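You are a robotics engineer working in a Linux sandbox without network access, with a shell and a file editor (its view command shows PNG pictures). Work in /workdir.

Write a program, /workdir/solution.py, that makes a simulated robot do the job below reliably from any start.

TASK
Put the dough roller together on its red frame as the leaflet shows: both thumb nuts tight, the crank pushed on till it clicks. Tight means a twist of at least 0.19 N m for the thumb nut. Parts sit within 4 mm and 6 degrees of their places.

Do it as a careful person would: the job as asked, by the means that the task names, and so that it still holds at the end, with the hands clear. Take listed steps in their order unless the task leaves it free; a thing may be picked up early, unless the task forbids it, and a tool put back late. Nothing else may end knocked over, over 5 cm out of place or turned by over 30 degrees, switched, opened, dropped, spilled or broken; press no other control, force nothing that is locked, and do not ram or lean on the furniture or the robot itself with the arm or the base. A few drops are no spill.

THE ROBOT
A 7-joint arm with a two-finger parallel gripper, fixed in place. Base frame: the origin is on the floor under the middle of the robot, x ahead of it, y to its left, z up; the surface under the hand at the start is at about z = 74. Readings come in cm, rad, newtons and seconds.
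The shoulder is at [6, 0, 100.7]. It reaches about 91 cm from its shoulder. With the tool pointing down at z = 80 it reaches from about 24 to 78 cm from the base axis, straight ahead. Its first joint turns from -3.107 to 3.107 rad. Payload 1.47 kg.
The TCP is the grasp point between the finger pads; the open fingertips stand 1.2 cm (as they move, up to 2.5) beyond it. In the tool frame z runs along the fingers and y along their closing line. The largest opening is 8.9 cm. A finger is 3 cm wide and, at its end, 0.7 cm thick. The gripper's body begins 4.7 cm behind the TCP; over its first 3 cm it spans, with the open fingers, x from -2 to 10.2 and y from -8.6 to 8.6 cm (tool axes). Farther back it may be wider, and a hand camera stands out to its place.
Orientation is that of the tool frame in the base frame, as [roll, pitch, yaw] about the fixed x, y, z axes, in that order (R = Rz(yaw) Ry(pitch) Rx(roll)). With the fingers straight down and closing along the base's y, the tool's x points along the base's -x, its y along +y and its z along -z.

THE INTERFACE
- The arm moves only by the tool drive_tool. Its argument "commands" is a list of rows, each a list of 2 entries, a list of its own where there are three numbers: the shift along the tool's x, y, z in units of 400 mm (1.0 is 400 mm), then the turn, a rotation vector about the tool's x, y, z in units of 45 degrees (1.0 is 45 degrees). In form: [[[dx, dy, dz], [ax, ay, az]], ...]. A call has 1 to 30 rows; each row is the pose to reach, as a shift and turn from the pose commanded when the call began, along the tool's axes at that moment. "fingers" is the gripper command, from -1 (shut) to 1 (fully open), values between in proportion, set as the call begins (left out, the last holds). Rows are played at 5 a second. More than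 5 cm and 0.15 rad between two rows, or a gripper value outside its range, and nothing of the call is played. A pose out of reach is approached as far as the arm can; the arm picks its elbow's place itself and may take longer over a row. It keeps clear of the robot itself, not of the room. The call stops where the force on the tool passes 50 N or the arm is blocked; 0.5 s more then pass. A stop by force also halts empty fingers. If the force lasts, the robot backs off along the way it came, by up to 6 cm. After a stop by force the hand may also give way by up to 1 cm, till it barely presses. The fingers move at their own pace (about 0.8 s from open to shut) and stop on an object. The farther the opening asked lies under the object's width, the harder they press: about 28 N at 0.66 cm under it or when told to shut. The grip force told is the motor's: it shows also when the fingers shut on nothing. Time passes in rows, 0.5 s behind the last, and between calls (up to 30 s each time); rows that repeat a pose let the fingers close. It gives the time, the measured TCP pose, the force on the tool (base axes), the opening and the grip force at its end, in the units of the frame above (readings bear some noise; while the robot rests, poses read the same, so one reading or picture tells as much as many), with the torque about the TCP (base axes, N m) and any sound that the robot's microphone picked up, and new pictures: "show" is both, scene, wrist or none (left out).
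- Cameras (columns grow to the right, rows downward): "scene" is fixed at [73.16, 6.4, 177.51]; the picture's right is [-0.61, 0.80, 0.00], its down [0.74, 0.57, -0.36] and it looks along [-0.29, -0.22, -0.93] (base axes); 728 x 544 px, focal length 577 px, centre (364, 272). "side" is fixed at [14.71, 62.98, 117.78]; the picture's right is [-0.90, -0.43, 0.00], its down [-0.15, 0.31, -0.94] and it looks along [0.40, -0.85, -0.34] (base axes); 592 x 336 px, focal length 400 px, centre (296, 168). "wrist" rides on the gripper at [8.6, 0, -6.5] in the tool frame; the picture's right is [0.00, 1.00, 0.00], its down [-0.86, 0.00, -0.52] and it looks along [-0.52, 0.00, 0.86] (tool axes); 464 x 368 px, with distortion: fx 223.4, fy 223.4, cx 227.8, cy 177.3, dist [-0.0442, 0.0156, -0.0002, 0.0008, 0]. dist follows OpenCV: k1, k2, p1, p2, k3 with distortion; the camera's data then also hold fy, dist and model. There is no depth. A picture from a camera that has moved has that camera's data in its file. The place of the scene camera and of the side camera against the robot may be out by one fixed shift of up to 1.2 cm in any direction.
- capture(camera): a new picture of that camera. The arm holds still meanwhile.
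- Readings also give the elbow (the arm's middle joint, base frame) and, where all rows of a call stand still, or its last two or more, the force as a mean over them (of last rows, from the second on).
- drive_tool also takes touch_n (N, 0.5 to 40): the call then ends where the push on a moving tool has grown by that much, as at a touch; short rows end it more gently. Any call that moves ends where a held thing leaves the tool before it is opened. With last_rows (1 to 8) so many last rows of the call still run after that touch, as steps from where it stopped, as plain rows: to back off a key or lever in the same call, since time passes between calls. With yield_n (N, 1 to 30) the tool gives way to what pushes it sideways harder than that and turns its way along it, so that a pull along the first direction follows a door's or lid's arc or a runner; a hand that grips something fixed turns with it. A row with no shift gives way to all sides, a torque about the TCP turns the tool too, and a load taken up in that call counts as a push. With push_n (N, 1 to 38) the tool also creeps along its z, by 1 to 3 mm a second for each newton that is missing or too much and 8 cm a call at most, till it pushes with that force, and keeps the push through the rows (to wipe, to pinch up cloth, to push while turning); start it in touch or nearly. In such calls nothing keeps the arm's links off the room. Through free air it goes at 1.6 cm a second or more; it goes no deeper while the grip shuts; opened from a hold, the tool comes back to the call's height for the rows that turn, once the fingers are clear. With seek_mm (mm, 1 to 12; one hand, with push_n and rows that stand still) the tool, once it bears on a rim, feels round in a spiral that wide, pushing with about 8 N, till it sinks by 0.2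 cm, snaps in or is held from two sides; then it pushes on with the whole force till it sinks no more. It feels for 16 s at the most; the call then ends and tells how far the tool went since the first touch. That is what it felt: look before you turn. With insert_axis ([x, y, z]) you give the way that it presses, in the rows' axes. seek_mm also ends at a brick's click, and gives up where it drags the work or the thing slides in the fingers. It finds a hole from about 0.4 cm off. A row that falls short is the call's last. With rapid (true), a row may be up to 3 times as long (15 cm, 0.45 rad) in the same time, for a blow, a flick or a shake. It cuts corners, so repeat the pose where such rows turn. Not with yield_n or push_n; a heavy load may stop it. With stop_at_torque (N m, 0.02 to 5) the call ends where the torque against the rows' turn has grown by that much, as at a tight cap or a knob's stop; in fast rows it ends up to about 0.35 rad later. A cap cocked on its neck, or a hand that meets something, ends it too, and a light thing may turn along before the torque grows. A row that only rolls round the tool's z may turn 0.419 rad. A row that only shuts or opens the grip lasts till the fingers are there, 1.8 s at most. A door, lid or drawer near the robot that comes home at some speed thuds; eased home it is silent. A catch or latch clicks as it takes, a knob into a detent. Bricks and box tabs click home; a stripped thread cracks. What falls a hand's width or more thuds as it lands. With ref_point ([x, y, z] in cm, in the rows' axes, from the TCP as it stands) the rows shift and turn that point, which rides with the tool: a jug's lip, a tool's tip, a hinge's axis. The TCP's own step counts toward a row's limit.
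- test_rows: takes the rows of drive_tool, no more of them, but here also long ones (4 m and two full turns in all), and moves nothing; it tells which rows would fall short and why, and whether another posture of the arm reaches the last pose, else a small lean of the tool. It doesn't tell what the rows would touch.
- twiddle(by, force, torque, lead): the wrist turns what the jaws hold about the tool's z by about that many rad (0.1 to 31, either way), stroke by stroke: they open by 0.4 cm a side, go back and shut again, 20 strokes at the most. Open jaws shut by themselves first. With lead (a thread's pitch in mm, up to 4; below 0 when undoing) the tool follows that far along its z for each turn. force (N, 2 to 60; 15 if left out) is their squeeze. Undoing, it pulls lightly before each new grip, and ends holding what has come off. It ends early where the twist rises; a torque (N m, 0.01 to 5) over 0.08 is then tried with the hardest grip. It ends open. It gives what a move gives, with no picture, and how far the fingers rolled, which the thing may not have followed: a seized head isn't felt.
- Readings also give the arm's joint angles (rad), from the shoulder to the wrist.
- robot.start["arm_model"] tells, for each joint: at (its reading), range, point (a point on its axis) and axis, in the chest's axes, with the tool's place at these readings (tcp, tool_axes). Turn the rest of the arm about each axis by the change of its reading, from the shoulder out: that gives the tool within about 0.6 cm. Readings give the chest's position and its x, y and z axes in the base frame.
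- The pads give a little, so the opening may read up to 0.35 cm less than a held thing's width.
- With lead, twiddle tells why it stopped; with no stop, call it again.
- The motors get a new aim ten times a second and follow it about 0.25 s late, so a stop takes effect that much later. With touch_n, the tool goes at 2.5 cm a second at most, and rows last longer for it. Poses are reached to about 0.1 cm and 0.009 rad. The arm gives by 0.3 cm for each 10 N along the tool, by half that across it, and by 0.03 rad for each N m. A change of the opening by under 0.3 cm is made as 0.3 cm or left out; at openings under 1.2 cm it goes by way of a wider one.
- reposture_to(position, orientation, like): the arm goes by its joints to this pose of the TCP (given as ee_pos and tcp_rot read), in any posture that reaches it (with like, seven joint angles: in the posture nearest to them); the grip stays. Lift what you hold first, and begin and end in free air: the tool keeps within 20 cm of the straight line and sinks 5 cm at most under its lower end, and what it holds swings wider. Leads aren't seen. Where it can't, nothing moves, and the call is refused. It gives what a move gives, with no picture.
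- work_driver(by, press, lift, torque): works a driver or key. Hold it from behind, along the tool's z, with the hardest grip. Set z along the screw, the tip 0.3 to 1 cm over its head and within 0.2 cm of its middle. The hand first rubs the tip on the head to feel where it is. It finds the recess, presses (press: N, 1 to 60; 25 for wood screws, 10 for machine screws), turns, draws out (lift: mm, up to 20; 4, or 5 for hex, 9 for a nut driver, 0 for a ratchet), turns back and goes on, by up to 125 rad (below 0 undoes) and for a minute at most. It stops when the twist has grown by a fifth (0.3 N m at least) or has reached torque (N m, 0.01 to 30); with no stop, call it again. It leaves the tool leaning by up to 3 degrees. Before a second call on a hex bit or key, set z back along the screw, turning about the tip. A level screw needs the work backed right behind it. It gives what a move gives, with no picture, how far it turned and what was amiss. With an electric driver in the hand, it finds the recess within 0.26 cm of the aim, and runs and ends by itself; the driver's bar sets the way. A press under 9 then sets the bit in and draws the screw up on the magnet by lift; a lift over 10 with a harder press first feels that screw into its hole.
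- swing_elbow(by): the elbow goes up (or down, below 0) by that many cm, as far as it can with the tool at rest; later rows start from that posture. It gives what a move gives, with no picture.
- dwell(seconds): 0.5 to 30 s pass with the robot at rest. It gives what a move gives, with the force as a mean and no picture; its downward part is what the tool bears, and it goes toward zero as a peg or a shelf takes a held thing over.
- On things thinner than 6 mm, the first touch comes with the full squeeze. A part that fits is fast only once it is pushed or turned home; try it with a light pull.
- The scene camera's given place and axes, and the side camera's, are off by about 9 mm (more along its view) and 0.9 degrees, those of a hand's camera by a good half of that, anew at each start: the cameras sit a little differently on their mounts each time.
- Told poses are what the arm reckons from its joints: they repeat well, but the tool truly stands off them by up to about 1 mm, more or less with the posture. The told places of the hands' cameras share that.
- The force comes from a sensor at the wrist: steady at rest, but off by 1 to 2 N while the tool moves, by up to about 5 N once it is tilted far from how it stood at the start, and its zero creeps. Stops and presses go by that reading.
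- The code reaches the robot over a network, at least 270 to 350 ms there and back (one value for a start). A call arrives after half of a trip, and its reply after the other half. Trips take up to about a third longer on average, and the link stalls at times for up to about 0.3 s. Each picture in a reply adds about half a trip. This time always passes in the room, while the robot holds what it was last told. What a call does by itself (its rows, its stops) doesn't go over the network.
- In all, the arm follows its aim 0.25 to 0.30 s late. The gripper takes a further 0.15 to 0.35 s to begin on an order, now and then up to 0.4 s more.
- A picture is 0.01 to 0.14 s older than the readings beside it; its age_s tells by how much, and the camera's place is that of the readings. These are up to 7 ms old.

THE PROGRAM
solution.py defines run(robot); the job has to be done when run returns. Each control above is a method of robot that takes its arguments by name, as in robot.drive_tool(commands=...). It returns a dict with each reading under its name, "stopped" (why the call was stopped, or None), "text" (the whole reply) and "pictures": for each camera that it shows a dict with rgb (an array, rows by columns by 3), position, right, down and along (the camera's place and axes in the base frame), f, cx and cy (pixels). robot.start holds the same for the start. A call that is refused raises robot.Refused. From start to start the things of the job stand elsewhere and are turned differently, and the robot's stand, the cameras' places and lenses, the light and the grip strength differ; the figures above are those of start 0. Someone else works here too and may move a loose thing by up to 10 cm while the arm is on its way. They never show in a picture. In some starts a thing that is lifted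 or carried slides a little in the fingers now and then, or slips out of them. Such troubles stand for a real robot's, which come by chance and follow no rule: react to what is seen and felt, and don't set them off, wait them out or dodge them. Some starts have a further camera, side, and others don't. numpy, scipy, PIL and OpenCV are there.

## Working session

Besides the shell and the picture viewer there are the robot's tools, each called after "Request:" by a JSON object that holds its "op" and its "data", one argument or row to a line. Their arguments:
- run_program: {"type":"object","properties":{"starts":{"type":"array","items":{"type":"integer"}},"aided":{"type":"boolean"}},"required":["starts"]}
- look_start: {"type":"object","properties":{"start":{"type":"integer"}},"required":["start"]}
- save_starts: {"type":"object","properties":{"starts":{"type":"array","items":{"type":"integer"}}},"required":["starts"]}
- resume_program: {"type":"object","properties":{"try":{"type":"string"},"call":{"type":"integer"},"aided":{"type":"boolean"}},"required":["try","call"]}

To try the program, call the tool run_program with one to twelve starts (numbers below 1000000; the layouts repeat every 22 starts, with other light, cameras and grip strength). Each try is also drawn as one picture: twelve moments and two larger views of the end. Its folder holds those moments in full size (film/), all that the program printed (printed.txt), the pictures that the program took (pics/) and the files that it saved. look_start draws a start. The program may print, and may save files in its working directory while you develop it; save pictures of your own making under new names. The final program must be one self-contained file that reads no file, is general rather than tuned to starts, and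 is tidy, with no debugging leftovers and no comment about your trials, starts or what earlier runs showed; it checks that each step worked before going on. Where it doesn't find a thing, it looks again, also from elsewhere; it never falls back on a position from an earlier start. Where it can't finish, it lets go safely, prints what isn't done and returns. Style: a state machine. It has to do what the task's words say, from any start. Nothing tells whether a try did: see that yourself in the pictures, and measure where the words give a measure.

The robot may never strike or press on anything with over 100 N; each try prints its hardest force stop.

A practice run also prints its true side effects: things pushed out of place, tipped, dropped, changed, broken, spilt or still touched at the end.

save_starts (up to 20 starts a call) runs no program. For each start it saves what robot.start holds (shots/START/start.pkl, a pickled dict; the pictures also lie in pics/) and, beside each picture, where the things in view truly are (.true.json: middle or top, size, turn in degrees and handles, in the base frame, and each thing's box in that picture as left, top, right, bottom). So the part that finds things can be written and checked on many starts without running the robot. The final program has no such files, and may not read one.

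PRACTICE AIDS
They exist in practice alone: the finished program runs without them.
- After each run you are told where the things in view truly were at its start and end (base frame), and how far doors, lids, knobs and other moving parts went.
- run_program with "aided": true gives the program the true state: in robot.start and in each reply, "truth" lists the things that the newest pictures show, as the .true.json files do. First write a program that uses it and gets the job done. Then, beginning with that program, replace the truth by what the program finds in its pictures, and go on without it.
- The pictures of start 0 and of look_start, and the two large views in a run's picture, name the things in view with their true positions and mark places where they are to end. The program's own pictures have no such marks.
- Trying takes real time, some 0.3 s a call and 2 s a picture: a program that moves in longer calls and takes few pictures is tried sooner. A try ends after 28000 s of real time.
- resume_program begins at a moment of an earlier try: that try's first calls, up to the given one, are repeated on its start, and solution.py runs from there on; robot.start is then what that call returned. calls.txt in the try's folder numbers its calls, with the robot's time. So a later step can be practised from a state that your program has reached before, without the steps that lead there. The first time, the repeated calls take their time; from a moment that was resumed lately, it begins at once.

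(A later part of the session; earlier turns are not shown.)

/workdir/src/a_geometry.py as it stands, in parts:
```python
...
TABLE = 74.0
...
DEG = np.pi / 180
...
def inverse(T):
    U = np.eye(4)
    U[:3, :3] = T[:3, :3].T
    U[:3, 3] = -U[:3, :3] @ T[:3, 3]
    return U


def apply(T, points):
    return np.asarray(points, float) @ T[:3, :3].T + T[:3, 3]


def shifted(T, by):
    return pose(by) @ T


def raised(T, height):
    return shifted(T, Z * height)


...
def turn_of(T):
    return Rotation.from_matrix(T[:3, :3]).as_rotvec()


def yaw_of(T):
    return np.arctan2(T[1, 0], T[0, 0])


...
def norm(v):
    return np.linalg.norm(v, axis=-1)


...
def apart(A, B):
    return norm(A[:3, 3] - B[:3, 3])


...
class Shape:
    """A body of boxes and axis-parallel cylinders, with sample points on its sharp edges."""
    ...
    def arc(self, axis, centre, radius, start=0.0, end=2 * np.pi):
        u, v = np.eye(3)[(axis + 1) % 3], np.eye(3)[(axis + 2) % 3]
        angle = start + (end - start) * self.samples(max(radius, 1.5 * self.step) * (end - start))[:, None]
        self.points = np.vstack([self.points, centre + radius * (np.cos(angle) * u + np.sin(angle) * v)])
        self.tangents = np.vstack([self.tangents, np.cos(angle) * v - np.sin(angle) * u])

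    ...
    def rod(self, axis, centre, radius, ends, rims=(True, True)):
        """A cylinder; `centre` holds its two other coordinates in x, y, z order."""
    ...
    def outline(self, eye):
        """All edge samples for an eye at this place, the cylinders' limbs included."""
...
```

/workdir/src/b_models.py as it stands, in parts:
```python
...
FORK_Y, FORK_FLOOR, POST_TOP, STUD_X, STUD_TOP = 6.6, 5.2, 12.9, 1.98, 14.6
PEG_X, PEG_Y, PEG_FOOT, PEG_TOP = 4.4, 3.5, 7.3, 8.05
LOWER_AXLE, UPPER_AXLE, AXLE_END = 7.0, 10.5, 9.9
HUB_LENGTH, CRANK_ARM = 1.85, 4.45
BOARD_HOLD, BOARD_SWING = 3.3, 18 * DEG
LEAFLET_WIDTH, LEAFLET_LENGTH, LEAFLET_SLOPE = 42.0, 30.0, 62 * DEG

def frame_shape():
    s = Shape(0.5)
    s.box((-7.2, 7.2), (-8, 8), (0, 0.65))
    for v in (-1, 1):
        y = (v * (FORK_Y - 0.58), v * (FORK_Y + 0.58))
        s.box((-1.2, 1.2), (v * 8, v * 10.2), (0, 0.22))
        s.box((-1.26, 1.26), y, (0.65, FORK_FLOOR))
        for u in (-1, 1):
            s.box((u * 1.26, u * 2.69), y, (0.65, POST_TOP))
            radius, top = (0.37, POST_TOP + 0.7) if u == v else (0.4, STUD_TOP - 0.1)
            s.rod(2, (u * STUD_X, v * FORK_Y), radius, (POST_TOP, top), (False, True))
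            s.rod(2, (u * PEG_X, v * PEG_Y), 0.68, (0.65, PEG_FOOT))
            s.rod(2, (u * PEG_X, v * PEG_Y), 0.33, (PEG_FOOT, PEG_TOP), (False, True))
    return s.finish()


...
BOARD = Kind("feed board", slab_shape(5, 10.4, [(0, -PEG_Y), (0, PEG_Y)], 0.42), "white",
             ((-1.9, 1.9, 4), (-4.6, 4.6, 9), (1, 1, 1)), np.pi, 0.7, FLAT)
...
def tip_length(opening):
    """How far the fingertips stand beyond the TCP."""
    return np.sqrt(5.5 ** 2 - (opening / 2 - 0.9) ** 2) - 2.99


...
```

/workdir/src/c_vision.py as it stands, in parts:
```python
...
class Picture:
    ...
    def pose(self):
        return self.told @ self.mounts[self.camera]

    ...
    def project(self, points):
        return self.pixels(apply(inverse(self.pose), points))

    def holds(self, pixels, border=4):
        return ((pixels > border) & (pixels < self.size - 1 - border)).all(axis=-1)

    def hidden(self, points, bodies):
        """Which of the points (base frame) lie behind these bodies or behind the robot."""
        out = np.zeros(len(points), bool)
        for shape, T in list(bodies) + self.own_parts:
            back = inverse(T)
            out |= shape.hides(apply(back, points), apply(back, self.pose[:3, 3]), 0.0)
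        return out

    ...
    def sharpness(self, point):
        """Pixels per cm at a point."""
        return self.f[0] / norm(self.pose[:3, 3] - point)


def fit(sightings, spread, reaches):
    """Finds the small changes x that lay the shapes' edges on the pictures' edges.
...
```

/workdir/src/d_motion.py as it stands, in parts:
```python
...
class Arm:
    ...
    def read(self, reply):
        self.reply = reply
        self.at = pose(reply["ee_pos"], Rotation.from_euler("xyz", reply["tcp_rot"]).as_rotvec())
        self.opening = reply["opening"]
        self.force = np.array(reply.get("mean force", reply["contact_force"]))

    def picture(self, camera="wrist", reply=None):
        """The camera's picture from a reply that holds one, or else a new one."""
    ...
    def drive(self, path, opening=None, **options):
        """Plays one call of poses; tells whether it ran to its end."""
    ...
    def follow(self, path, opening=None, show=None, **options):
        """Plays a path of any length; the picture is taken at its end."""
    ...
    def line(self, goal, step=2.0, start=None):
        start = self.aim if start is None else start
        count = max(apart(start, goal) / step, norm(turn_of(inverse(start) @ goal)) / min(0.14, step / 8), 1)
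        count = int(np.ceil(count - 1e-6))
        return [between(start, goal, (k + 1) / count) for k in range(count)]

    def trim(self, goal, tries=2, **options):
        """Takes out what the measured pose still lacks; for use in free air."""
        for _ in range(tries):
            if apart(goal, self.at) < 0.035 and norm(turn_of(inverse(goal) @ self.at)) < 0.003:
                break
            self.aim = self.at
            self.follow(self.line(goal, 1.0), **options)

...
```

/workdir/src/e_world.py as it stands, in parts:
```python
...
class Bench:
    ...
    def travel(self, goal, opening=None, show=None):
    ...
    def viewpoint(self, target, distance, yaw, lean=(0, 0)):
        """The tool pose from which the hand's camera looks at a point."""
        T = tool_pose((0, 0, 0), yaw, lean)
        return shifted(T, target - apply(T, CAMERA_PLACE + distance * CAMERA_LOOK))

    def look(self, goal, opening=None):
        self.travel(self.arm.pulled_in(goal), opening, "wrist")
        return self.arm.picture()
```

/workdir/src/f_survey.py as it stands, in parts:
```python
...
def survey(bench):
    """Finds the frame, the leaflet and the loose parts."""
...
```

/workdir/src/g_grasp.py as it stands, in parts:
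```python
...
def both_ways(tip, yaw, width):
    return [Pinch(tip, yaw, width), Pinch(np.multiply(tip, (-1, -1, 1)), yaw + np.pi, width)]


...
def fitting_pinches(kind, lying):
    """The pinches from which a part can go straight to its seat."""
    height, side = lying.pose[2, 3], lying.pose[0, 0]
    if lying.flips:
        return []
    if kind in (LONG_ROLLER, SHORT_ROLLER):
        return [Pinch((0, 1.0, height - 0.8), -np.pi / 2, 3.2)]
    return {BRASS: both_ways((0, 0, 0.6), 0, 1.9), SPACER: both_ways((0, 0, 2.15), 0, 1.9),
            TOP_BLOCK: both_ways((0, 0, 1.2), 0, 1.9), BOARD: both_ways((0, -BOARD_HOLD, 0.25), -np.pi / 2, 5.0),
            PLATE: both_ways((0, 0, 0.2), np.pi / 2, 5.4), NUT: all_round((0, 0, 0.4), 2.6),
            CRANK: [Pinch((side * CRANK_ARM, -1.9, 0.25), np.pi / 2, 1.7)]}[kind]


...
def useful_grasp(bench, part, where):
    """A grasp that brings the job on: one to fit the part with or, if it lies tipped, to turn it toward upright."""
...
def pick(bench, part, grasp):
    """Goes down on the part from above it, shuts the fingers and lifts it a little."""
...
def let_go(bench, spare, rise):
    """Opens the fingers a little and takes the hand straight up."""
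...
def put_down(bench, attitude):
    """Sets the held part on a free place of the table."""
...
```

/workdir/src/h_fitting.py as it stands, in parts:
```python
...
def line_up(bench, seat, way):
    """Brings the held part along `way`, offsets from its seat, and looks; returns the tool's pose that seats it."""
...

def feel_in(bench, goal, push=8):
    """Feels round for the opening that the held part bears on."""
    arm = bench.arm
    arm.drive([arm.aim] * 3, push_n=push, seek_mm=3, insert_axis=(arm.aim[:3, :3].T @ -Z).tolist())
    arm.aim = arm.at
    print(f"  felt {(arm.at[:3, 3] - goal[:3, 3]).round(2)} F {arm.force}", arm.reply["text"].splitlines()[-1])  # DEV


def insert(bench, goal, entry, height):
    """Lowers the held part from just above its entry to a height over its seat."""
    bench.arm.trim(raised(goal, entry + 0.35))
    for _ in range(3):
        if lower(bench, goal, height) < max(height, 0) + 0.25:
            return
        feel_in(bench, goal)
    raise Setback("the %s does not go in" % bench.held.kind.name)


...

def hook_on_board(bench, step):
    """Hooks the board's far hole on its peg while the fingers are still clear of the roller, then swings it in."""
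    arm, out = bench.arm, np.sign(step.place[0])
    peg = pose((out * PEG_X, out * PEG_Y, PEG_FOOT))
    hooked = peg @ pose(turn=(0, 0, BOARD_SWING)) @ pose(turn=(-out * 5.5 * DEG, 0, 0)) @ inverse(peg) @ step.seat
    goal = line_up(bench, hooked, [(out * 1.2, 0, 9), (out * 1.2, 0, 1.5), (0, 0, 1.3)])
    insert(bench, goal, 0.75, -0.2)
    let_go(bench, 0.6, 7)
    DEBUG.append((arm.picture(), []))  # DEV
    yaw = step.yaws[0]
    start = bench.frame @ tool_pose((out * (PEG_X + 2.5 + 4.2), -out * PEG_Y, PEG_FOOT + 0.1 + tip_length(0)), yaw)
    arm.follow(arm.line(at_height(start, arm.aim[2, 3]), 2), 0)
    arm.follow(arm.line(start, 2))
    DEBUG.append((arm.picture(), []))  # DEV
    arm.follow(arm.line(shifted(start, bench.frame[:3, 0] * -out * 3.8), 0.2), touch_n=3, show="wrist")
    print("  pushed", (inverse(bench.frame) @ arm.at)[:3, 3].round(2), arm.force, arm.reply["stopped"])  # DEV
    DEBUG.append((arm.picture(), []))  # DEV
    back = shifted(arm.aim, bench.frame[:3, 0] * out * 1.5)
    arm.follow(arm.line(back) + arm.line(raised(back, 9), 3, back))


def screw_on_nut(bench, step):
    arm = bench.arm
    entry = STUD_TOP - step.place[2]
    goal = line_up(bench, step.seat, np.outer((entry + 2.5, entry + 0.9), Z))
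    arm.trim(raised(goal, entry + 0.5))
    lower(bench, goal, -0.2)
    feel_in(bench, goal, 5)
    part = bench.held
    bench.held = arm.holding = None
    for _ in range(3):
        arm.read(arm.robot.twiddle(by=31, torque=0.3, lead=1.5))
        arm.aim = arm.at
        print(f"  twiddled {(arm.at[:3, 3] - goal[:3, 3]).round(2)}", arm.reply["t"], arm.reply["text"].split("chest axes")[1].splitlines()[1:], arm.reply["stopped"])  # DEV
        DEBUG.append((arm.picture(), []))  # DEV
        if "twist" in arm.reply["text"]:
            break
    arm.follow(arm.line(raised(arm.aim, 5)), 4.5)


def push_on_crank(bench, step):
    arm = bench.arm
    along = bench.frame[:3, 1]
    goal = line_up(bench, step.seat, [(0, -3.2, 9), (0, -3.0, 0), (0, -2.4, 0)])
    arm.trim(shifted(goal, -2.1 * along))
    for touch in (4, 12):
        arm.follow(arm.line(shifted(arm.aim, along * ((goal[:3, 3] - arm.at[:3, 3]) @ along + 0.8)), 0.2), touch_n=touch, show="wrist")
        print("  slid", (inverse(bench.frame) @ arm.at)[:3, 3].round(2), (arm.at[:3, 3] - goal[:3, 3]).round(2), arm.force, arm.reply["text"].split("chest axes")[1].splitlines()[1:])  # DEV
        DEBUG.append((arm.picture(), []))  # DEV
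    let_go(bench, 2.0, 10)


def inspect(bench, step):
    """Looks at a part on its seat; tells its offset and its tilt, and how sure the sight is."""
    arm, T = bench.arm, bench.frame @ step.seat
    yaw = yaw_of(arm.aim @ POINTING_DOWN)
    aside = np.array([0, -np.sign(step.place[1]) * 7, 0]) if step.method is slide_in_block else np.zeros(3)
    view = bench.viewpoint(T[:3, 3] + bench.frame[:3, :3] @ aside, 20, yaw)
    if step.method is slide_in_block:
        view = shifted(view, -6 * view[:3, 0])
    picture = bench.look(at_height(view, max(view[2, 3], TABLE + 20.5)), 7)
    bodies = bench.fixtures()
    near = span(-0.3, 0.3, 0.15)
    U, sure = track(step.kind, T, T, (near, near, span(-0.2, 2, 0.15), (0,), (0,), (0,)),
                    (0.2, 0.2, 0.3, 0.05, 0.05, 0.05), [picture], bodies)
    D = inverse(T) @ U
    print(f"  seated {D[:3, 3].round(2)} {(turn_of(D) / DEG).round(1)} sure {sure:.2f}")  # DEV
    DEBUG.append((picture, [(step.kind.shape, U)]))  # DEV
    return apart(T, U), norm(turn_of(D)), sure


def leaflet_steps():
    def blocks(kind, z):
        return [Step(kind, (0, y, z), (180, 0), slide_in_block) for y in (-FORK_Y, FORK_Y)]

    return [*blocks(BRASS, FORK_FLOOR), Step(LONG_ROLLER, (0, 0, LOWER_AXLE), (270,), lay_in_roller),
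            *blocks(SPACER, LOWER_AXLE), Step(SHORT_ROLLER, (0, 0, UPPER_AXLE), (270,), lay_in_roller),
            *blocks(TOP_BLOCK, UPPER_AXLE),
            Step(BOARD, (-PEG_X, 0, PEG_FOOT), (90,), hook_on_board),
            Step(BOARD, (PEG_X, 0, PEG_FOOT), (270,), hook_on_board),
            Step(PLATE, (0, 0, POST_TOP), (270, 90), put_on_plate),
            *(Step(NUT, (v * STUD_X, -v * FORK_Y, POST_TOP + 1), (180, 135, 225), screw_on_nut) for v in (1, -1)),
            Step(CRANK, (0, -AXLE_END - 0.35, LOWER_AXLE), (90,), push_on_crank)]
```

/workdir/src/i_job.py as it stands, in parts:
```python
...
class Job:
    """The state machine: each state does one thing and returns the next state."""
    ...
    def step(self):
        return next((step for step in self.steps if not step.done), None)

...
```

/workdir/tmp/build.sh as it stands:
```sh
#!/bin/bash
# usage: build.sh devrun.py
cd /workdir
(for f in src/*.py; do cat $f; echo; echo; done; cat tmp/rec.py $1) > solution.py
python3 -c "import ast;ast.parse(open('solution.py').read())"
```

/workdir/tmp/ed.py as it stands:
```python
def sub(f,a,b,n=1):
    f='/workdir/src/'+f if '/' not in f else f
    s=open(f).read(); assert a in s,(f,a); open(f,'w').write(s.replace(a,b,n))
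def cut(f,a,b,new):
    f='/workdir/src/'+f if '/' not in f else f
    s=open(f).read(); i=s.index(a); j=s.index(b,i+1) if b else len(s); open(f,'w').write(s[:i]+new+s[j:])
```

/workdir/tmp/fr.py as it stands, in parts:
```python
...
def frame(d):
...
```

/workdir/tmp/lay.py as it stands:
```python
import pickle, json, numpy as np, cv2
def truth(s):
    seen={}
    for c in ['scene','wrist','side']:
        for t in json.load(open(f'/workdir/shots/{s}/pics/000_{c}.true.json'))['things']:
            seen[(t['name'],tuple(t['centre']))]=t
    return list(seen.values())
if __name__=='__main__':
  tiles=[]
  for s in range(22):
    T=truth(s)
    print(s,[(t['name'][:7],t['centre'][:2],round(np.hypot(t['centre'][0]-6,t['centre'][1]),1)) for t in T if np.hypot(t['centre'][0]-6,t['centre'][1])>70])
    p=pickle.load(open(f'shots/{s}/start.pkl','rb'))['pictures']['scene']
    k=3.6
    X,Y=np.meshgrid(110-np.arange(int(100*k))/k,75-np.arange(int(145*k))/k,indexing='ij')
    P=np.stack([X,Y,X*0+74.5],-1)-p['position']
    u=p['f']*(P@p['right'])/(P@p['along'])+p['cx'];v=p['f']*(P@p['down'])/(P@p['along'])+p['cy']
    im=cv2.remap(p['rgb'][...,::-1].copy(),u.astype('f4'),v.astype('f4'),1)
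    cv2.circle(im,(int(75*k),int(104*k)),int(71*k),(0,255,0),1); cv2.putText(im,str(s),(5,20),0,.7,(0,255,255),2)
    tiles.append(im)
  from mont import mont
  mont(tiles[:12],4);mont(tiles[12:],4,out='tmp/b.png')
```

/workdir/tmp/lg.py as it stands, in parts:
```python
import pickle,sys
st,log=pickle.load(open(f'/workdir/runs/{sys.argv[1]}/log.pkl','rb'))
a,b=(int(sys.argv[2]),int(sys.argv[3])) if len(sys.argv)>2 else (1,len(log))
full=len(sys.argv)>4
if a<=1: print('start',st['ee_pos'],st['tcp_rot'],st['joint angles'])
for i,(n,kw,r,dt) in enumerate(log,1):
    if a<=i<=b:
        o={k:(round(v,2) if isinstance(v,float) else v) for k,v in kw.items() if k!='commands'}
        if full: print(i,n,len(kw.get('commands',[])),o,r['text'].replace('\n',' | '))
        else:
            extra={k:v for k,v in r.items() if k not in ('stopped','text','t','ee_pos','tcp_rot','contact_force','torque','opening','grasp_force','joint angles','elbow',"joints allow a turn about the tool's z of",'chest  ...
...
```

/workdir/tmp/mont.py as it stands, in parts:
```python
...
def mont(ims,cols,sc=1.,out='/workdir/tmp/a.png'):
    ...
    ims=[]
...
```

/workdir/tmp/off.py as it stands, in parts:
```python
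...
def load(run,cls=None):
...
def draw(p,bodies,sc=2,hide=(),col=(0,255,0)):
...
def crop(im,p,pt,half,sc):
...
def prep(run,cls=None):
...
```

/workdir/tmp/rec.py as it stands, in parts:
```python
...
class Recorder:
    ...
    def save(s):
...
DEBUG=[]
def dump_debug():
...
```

View /workdir/tmp/m.jpg

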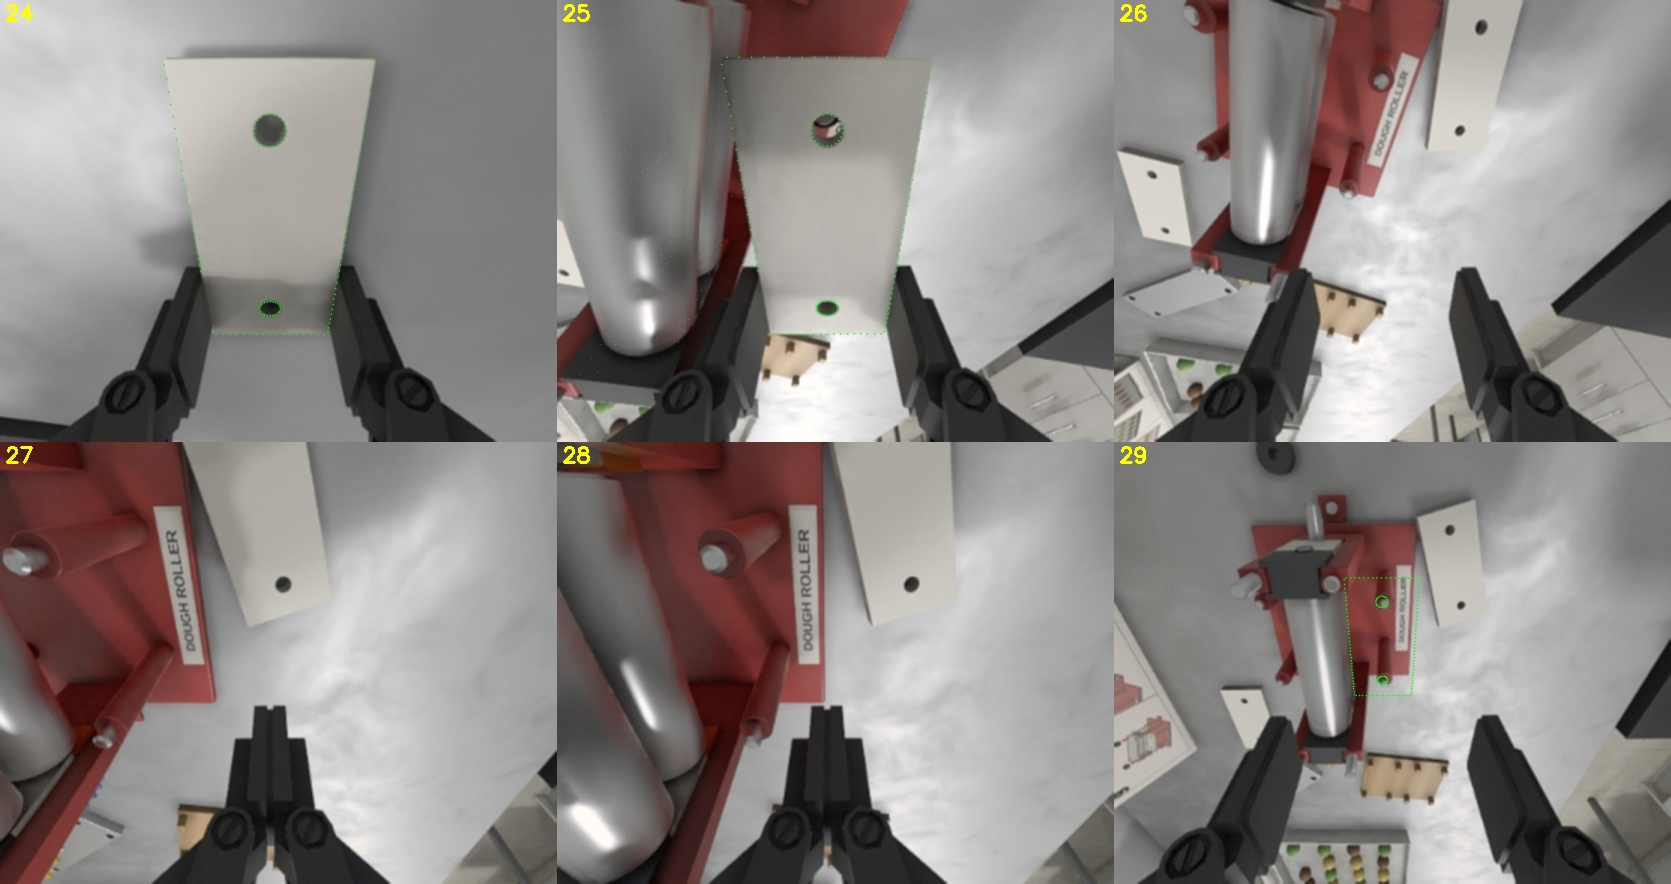

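```bash
cd /workdir/tmp; cat > t9.py <<'E'
from off import *
b,P,log=prep('012_start2')
ks=[k for k in P if 108<k<150]; print(ks)
ims=[]
for k in ks:
    p=P[k]
    for u in (-1,1):
      for v in (-1,1):
        pt=apply(b.frame,(u*PEG_X,v*PEG_Y,7.6)); px=p.project(pt)
        if p.holds(px,20) and p.sharpness(pt)>14.5 and not p.hidden(pt[None],[])[0]:
            h=int(1.2*p.sharpness(pt)); sc=8
            im=draw(p,[],sc); s=Shape(0.08); s.arc(2,(u*PEG_X,v*PEG_Y,PEG_FOOT),.68); s.arc(2,(u*PEG_X,v*PEG_Y,PEG_FOOT),.33); s.arc(2,(u*PEG_X,v*PEG_Y,PEG_TOP),.33)
            for a,c in (p.project(apply(b.frame,s.points))+.5)*sc-.5: cv2.circle(im,(int(a),int(c)),1,(0,255,0),-1)
            im=cv2.resize(crop(im,p,pt,h,sc),(300,300)); cv2.putText(im,str(k),(3,15),0,.5,(0,255,255)); ims.append(im)
mont(ims[:15],5)
E
python3 t9.py
```

```text
[109, 111, 117, 120, 121, 123, 124, 127, 129, 139, 142, 143, 145, 146, 149]
```

View /workdir/tmp/a.png

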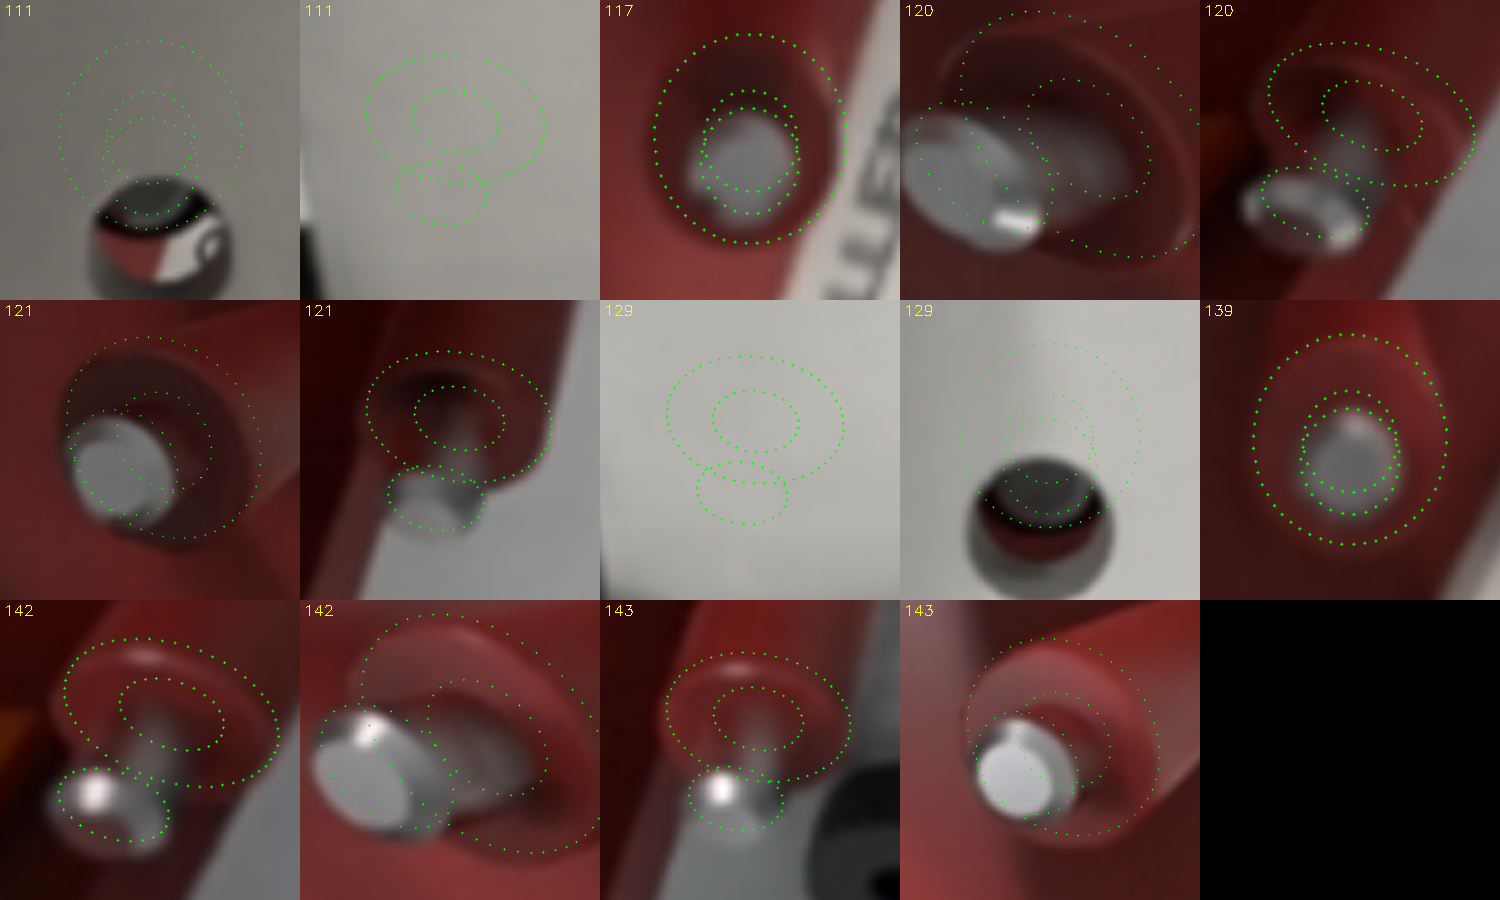

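```bash
cd /workdir/tmp; cat > t10.py <<'E'
from off import *
ims=[]
for run in ('012_start0','012_start2','012_start4'):
    b,P,log=prep(run)
    ks=sorted(P)[-4:-1]
    for k in ks:
        p=P[k]; pt=apply(b.frame,(0.5,-10.3,7))
        p.rgb=255*(np.clip(p.rgb,0,255)/255)**.6
        im=draw(p,[],4); s=Shape(0.1); s.rod(1,(0,7),.49,(-9.9,-7.6))
        for a,c in (p.project(apply(b.frame,s.outline(apply(inverse(b.frame),p.pose[:3,3]))[0]))+.5)*4-.5: cv2.circle(im,(int(a),int(c)),1,(0,255,0),-1)
        im=crop(im,p,pt,55,4); cv2.putText(im,run[-6:]+' '+str(k),(3,15),0,.5,(0,255,255)); ims.append(im)
mont(ims,3)
E
python3 t10.py; python3 lg.py 012_start2 213 230 | cut -c1-260;  python3 lg.py 012_start0 270 285 | cut -c1-260
```

```text
213 drive 5 {'show': 'wrist', 'fingers': -1.0} 873.0 [58.87, -20.71, 76.84] F [-0.1, -0.1, 0.1] w 1.81  
214 drive 2 {} 874.8 [58.81, -20.66, 80.85] F [0.1, 0.1, -0.3] w 1.81  
215 drive 18 {'show': 'wrist'} 879.3 [60.27, -13.0, 82.93] F [0.1, 0.0, -0.5] w 1.81  
216 drive 1 {} 881.1 [60.23, -12.66, 83.01] F [-0.1, 0.0, -0.5] w 1.81  
217 drive 1 {} 882.2 [60.34, -12.53, 83.0] F [-0.2, 0.1, -0.4] w 1.81  
218 drive 14 {'touch_n': 4, 'show': 'wrist'} 884.7 [60.32, -11.64, 83.07] F [-0.1, -0.7, -0.7] w 1.81 stopped in row 8: the force on the tool changed by as much a 
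219 drive 10 {'touch_n': 12, 'show': 'wrist'} 887.5 [60.31, -11.59, 83.14] F [0.1, -0.9, -1.2] w 1.81 stopped in row 8: the force on the tool changed by as much a 
220 drive 5 {'fingers': -0.17} 890.2 [60.38, -11.53, 83.05] F [-0.2, 0.0, 0.0] w 3.72  
221 drive 5 {} 892.1 [60.31, -11.53, 93.03] F [0.2, -0.1, -0.3] w 3.72  
222 drive 3 {'show': 'wrist', 'fingers': 0.57} 893.7 [55.9, -10.32, 94.54] F [0.1, 0.0, 0.4] w 7.05  
270 drive 1 {} 1132.0 [60.24, -27.91, 82.96] F [-0.9, 1.0, 0.2] w 1.8  
271 drive 15 {'touch_n': 4, 'show': 'wrist'} 1135.9 [60.16, -25.44, 82.96] F [-0.7, -0.5, 0.2] w 1.8 stopped in row 15: the force on the tool changed by as much  {'heard': 'snap'}
272 drive 2 {'touch_n': 12, 'show': 'wrist'} 1137.5 [60.2, -25.42, 83.0] F [-0.8, -5.2, 0.3] w 1.8  
273 drive 5 {'fingers': -0.17} 1140.4 [60.22, -25.43, 82.99] F [-0.9, 0.9, 0.7] w 3.72  
274 drive 5 {} 1142.3 [60.24, -25.02, 92.96] F [-1.2, 1.0, 0.9] w 3.72  
275 drive 3 {'show': 'wrist', 'fingers': 0.57} 1143.8 [55.84, -25.43, 94.37] F [-0.6, 0.9, 0.7] w 7.04  
```

View /workdir/tmp/a.png

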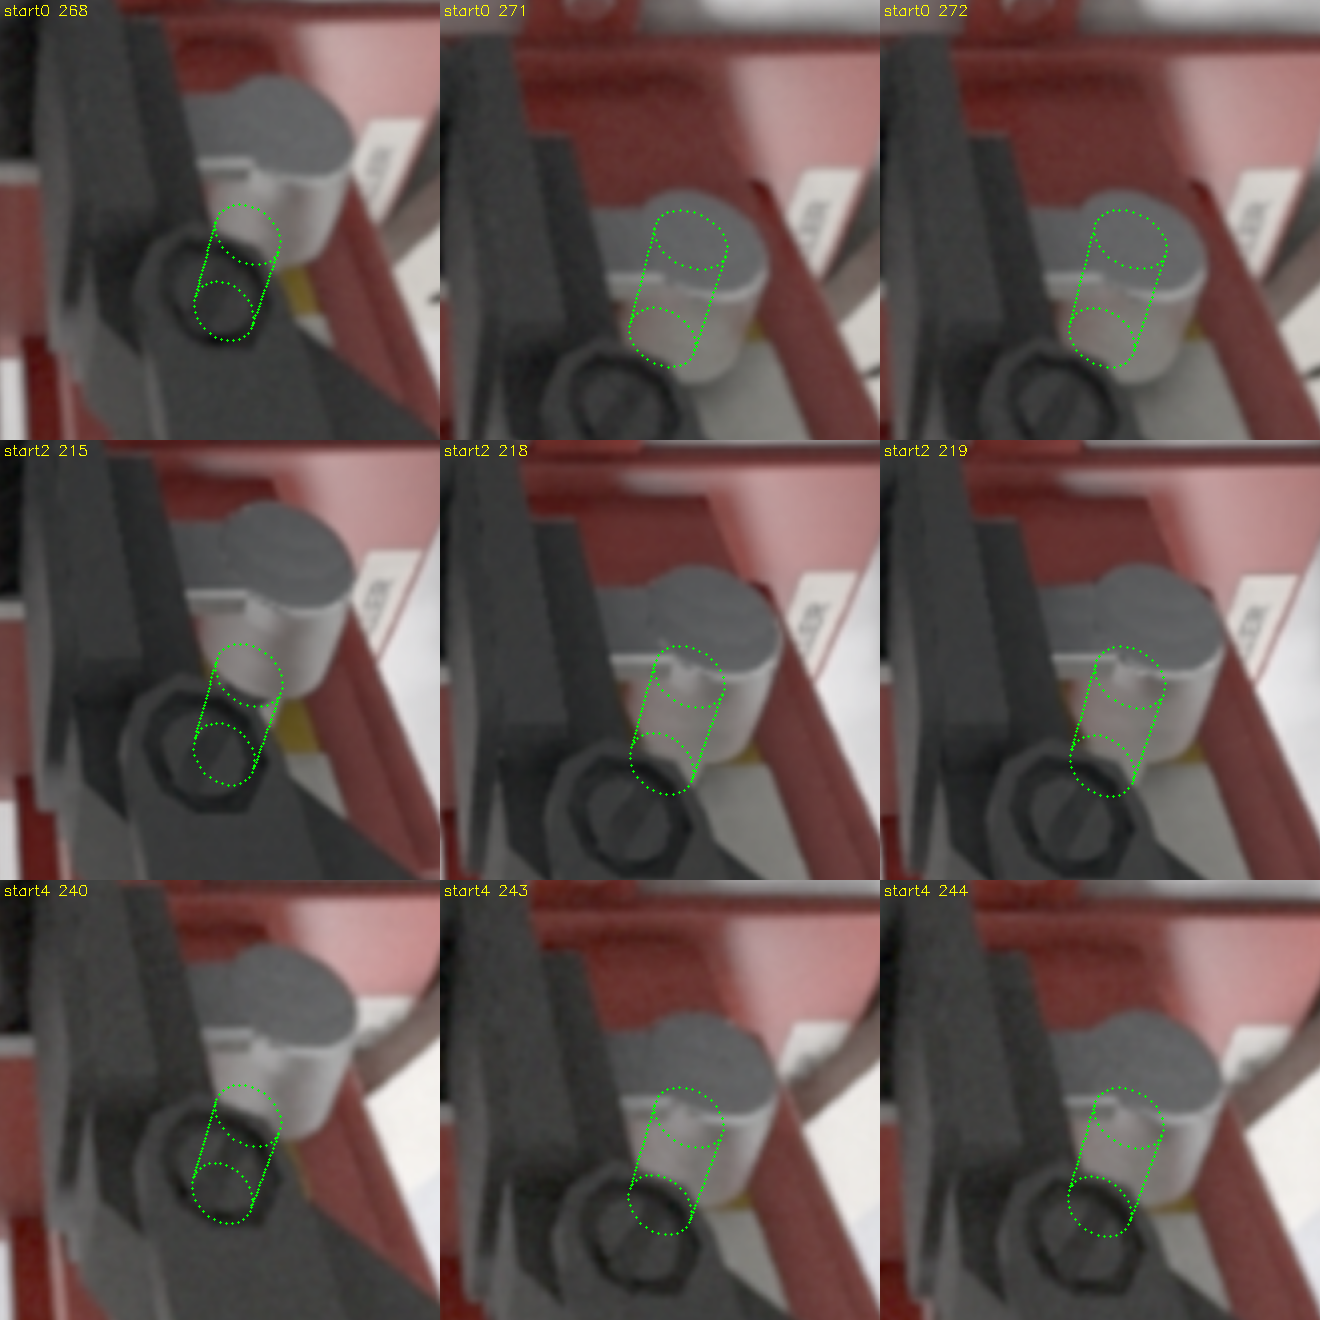

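```bash
cd /workdir/tmp; cat > e1.py <<'E'
from ed import *
sub('b_models.py','PEG_X, PEG_Y, PEG_FOOT, PEG_TOP = 4.4, 3.5, 7.3, 8.05','PEG_X, PEG_Y, PEG_FOOT, PEG_TOP = 4.4, 3.5, 7.4, 8.2')
sub('b_models.py','LOWER_AXLE, UPPER_AXLE, AXLE_END = 7.0, 10.5, 9.9','LOWER_AXLE, UPPER_AXLE, AXLE_END, AXLE_SAG = 7.0, 10.5, 9.9, 0.07')
sub('b_models.py','BOARD_HOLD, BOARD_SWING = 3.3, 18 * DEG\n','')
sub('b_models.py',"s.rod(2, (u * PEG_X, v * PEG_Y), 0.33, (PEG_FOOT, PEG_TOP), (False, True))","s.rod(2, (u * PEG_X, v * PEG_Y), 0.34, (PEG_TOP - 0.2, PEG_TOP), (False, True))")
sub('g_grasp.py',"both_ways((0, -BOARD_HOLD, 0.25), -np.pi / 2, 5.0)","both_ways((0, 0, 0.3), np.pi / 2, 5.0)")
cut('h_fitting.py','def feel_in','def insert','''def feel_in(bench, goal, push=8, way=-Z):
    """Feels round for the opening that the held part bears on."""
    arm = bench.arm
    arm.drive([arm.aim] * 3, push_n=push, seek_mm=3, insert_axis=(arm.aim[:3, :3].T @ way).tolist())
    arm.aim = arm.at
    print(f"  felt {(arm.at[:3, 3] - goal[:3, 3]).round(2)} F {arm.force}", arm.reply.get("heard"), (arm.reply["stopped"] or "")[:70])  # DEV


''')
cut('h_fitting.py','def hook_on_board','def screw_on_nut','''def lay_on_board(bench, step):
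    """The roller leaves no room for a finger beside the seat, so the board is let go level, right over its pins."""
    arm = bench.arm
    fingertips = (bench.frame @ step.seat @ inverse(bench.in_hand))[2, 3] - tip_length(arm.holding)
    rise = TABLE + UPPER_AXLE + 1.45 - fingertips
    goal = line_up(bench, step.seat, np.outer((rise + 3, rise + 0.3), Z))
    goal = shifted(goal, bench.frame[:3, :3] @ OFFSET)  # DEV
    arm.trim(raised(goal, rise), 3)
    print(f"  over {(arm.at[:3, 3] - goal[:3, 3]).round(2)} {(turn_of(inverse(goal) @ arm.at) / DEG).round(1)}")  # DEV
    let_go(bench, 0.7, 7)


OFFSET = np.zeros(3)  # DEV


''')
cut('h_fitting.py','def push_on_crank','def inspect','''def push_on_crank(bench, step):
    arm = bench.arm
    along = bench.frame[:3, 1]
    goal = line_up(bench, step.seat, [(0, -3.6, 9), (0, -3.4, 0), (0, -2.6, 0)])
    arm.trim(shifted(goal, -2.2 * along), 3)
    for _ in range(3):
        left = (goal[:3, 3] - arm.at[:3, 3]) @ along
        arm.follow(arm.line(shifted(arm.aim, along * (left + 0.4)), 0.2), touch_n=6)
        print("  slid", (arm.at[:3, 3] - goal[:3, 3]).round(2), arm.force, arm.reply.get("heard"))  # DEV
        if "heard" not in arm.reply:
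            feel_in(bench, goal, 14, along)
        if "heard" in arm.reply:
            break
    DEBUG.append((arm.picture(), []))  # DEV
    let_go(bench, 2.0, 10)


''')
sub('h_fitting.py','''(90,), hook_on_board''','''(90, 270), lay_on_board''')
sub('h_fitting.py','''(270,), hook_on_board''','''(270, 90), lay_on_board''')
sub('h_fitting.py','(0, -AXLE_END - 0.35, LOWER_AXLE)','(0, -AXLE_END + 0.05, LOWER_AXLE - AXLE_SAG)')
sub('h_fitting.py','lead=1.5','lead=1.25')
sub('h_fitting.py','    return apart(T, U), norm(turn_of(D)), sure','    return U, sure')
E
python3 e1.py
cat > d4.py <<'E'
VERBOSE=False
def trial(robot):
    global OFFSET
    job=Job(robot); b=job.bench; arm=b.arm; job.survey()
    steps=job.steps; step=steps[8]
    job.steps=[step]
    def until(target):
        state=job.choose
        while state!=target:
            try: state=state()
            except Setback as e: print('setback:',e); state=job.recover
    until(job.fit); part=job.part
    for off in [(0,0),(.12,0),(0,0),(-.2,0),(0,.2),(.2,0),(-.3,0)]:
        OFFSET=np.array([*off,0.]); print('offset',off)
        job.fit(); U,sure=inspect(b,step)
        if sure<.5 or apart(U,b.frame@step.seat)>.5:
            print('MISS')
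            if sure<.5:
                part.pose=None; part.last_seen=b.frame@step.seat; until(job.fit); part=job.part; continue
        part.pose=U; g=useful_grasp(b,part,U)
        if g is None: print('nograsp'); break
        b.travel(raised(U@g.tool,5),g.opening); pick(b,part,g)
    put_down(b,BOARD.lyings[0].pose)
    job.steps=steps[:3]+steps[-1:]
    job.run(job.choose)
    arm.read(robot.dwell(seconds=3)); DEBUG.append((b.look(b.viewpoint(apply(b.frame,(0,-11,5)),20,yaw_of(b.frame)+np.pi/2)),[]))
def run(robot):
    import sys
    robot=Recorder(robot); np.set_printoptions(suppress=True)
    out=sys.stdout; sys.stdout=open('out.txt','w',buffering=1)
    try: trial(robot)
    except Exception:
        traceback.print_exc(file=sys.stdout); traceback.print_exc(limit=-2,file=out)
    finally:
        sys.stdout=out; robot.save(); dump_debug()
E
cd ..; tmp/build.sh tmp/d4.py; cd tmp; python3 lg.py 012_start4 133 160 | cut -c1-170; python3 - <<'E'
import pickle
st,log=pickle.load(open('/workdir/runs/012_start4/log.pkl','rb'))
import collections
t=0;acc=collections.defaultdict(lambda:[0,0,0])
for n,kw,r,dt in log:
    k=n+('+pic' if r.get('pictures') else '')+('+seek' if 'seek_mm' in kw else '')+('+touch' if 'touch_n' in kw else '')
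    tt=r.get('t',t); acc[k][0]+=1; acc[k][1]+=tt-t; acc[k][2]+=dt; t=tt
for k,v in acc.items(): print(k,[round(x) for x in v])
E
```

```text
133 drive 4 {} 380.1 [51.8, 0.01, 92.73] F [-0.1, -0.1, -0.6] w 0.0  
134 drive 3 {'show': 'wrist', 'fingers': 0.57} 381.6 [56.25, -5.31, 94.55] F [0.0, 0.3, -0.1] w 6.99  
135 drive 11 {'show': 'wrist', 'fingers': 0.59} 386.2 [78.37, -18.6, 82.81] F [-0.2, 0.2, -0.9] w 6.99  
136 drive 2 {'fingers': 0.59} 388.1 [78.4, -18.41, 79.99] F [-0.6, 0.3, -0.9] w 6.99  
137 drive 7 {'touch_n': 4} 390.3 [78.44, -18.43, 76.78] F [-0.4, 0.3, -0.6] w 6.99  
138 drive 5 {'show': 'wrist', 'fingers': -1.0} 392.7 [78.43, -18.43, 76.85] F [-0.3, 0.3, -0.8] w 5.35  
139 drive 3 {} 394.4 [78.39, -18.44, 82.8] F [-0.1, 0.2, -1.0] w 5.35  
140 drive 2 {'show': 'wrist', 'fingers': 0.59} 397.3 [78.4, -18.45, 82.78] F [-0.2, 0.3, -0.7] w 6.99  
141 drive 3 {'show': 'wrist', 'fingers': 0.59} 400.9 [76.36, -19.36, 82.83] F [-0.1, 0.2, -0.6] w 6.99  
142 drive 2 {'fingers': 0.59} 402.7 [76.35, -19.46, 79.91] F [-0.4, 0.4, -0.7] w 6.99  
143 drive 7 {'touch_n': 4} 404.9 [76.35, -19.44, 76.77] F [-0.1, 0.2, -0.7] w 6.99  
144 drive 5 {'show': 'wrist', 'fingers': -1.0} 407.1 [76.35, -19.4, 76.8] F [-0.2, 0.2, -0.5] w 5.75  
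145 drive 3 {} 408.8 [76.35, -19.4, 82.76] F [-0.3, 0.3, -1.0] w 5.75  
146 drive 2 {'show': 'wrist', 'fingers': 0.59} 412.5 [76.35, -19.4, 82.77] F [-0.2, 0.2, -0.7] w 7.12  
147 drive 2 {'fingers': 0.59} 414.2 [75.91, -20.12, 80.02] F [-0.1, 0.3, -0.7] w 7.12  
148 drive 7 {'touch_n': 4} 416.4 [75.88, -20.17, 76.76] F [-0.1, 0.3, -0.7] w 7.12  
149 drive 5 {'show': 'wrist', 'fingers': -1.0} 418.9 [75.92, -20.16, 76.8] F [-0.2, 0.4, -0.7] w 5.75  
150 drive 3 {} 420.6 [75.92, -20.12, 82.77] F [-0.2, 0.6, -1.4] w 5.75  
151 drive 26 {'show': 'wrist', 'fingers': 0.59} 427.3 [78.36, -12.36, 82.73] F [0.3, -0.1, 0.2] w 7.03  
152 drive 3 {'show': 'wrist', 'fingers': 0.46} 429.9 [78.1, -15.22, 82.84] F [0.3, 0.0, 0.6] w 6.51  
153 drive 2 {'fingers': 0.46} 431.6 [78.36, -15.23, 80.06] F [0.3, -0.2, 0.8] w 6.51  
154 drive 7 {'touch_n': 4} 433.8 [78.4, -15.27, 76.89] F [0.2, -0.2, 0.8] w 6.51  
155 drive 5 {'show': 'wrist', 'fingers': -1.0} 436.2 [78.4, -15.24, 76.87] F [0.3, 0.0, 0.9] w 5.0  
156 drive 2 {} 437.8 [78.36, -15.23, 80.82] F [0.2, 0.2, -0.3] w 5.0  
157 drive 20 {'show': 'wrist'} 443.0 [67.77, -33.13, 79.89] F [-0.1, 0.5, -1.0] w 5.0  
158 drive 2 {} 444.6 [67.92, -32.94, 77.88] F [-0.1, 0.2, -0.7] w 5.0  
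159 drive 6 {'touch_n': 3} 446.8 [67.98, -32.95, 76.92] F [0.0, 0.2, 0.0] w 5.0 stopped in row 6: the force on the tool changed by as much a 
160 drive 5 {'fingers': 0.39} 449.1 [67.98, -32.95, 76.92] F [-0.2, 0.3, -0.1] w 6.19  
drive_tool+pic [79, 294, 410]
drive_tool [110, 189, 251]
drive_tool+touch [38, 88, 126]
drive_tool+seek [4, 56, 117]
capture+pic [8, 0, 10]
drive_tool+pic+touch [4, 15, 21]
twiddle [4, 267, 312]
```

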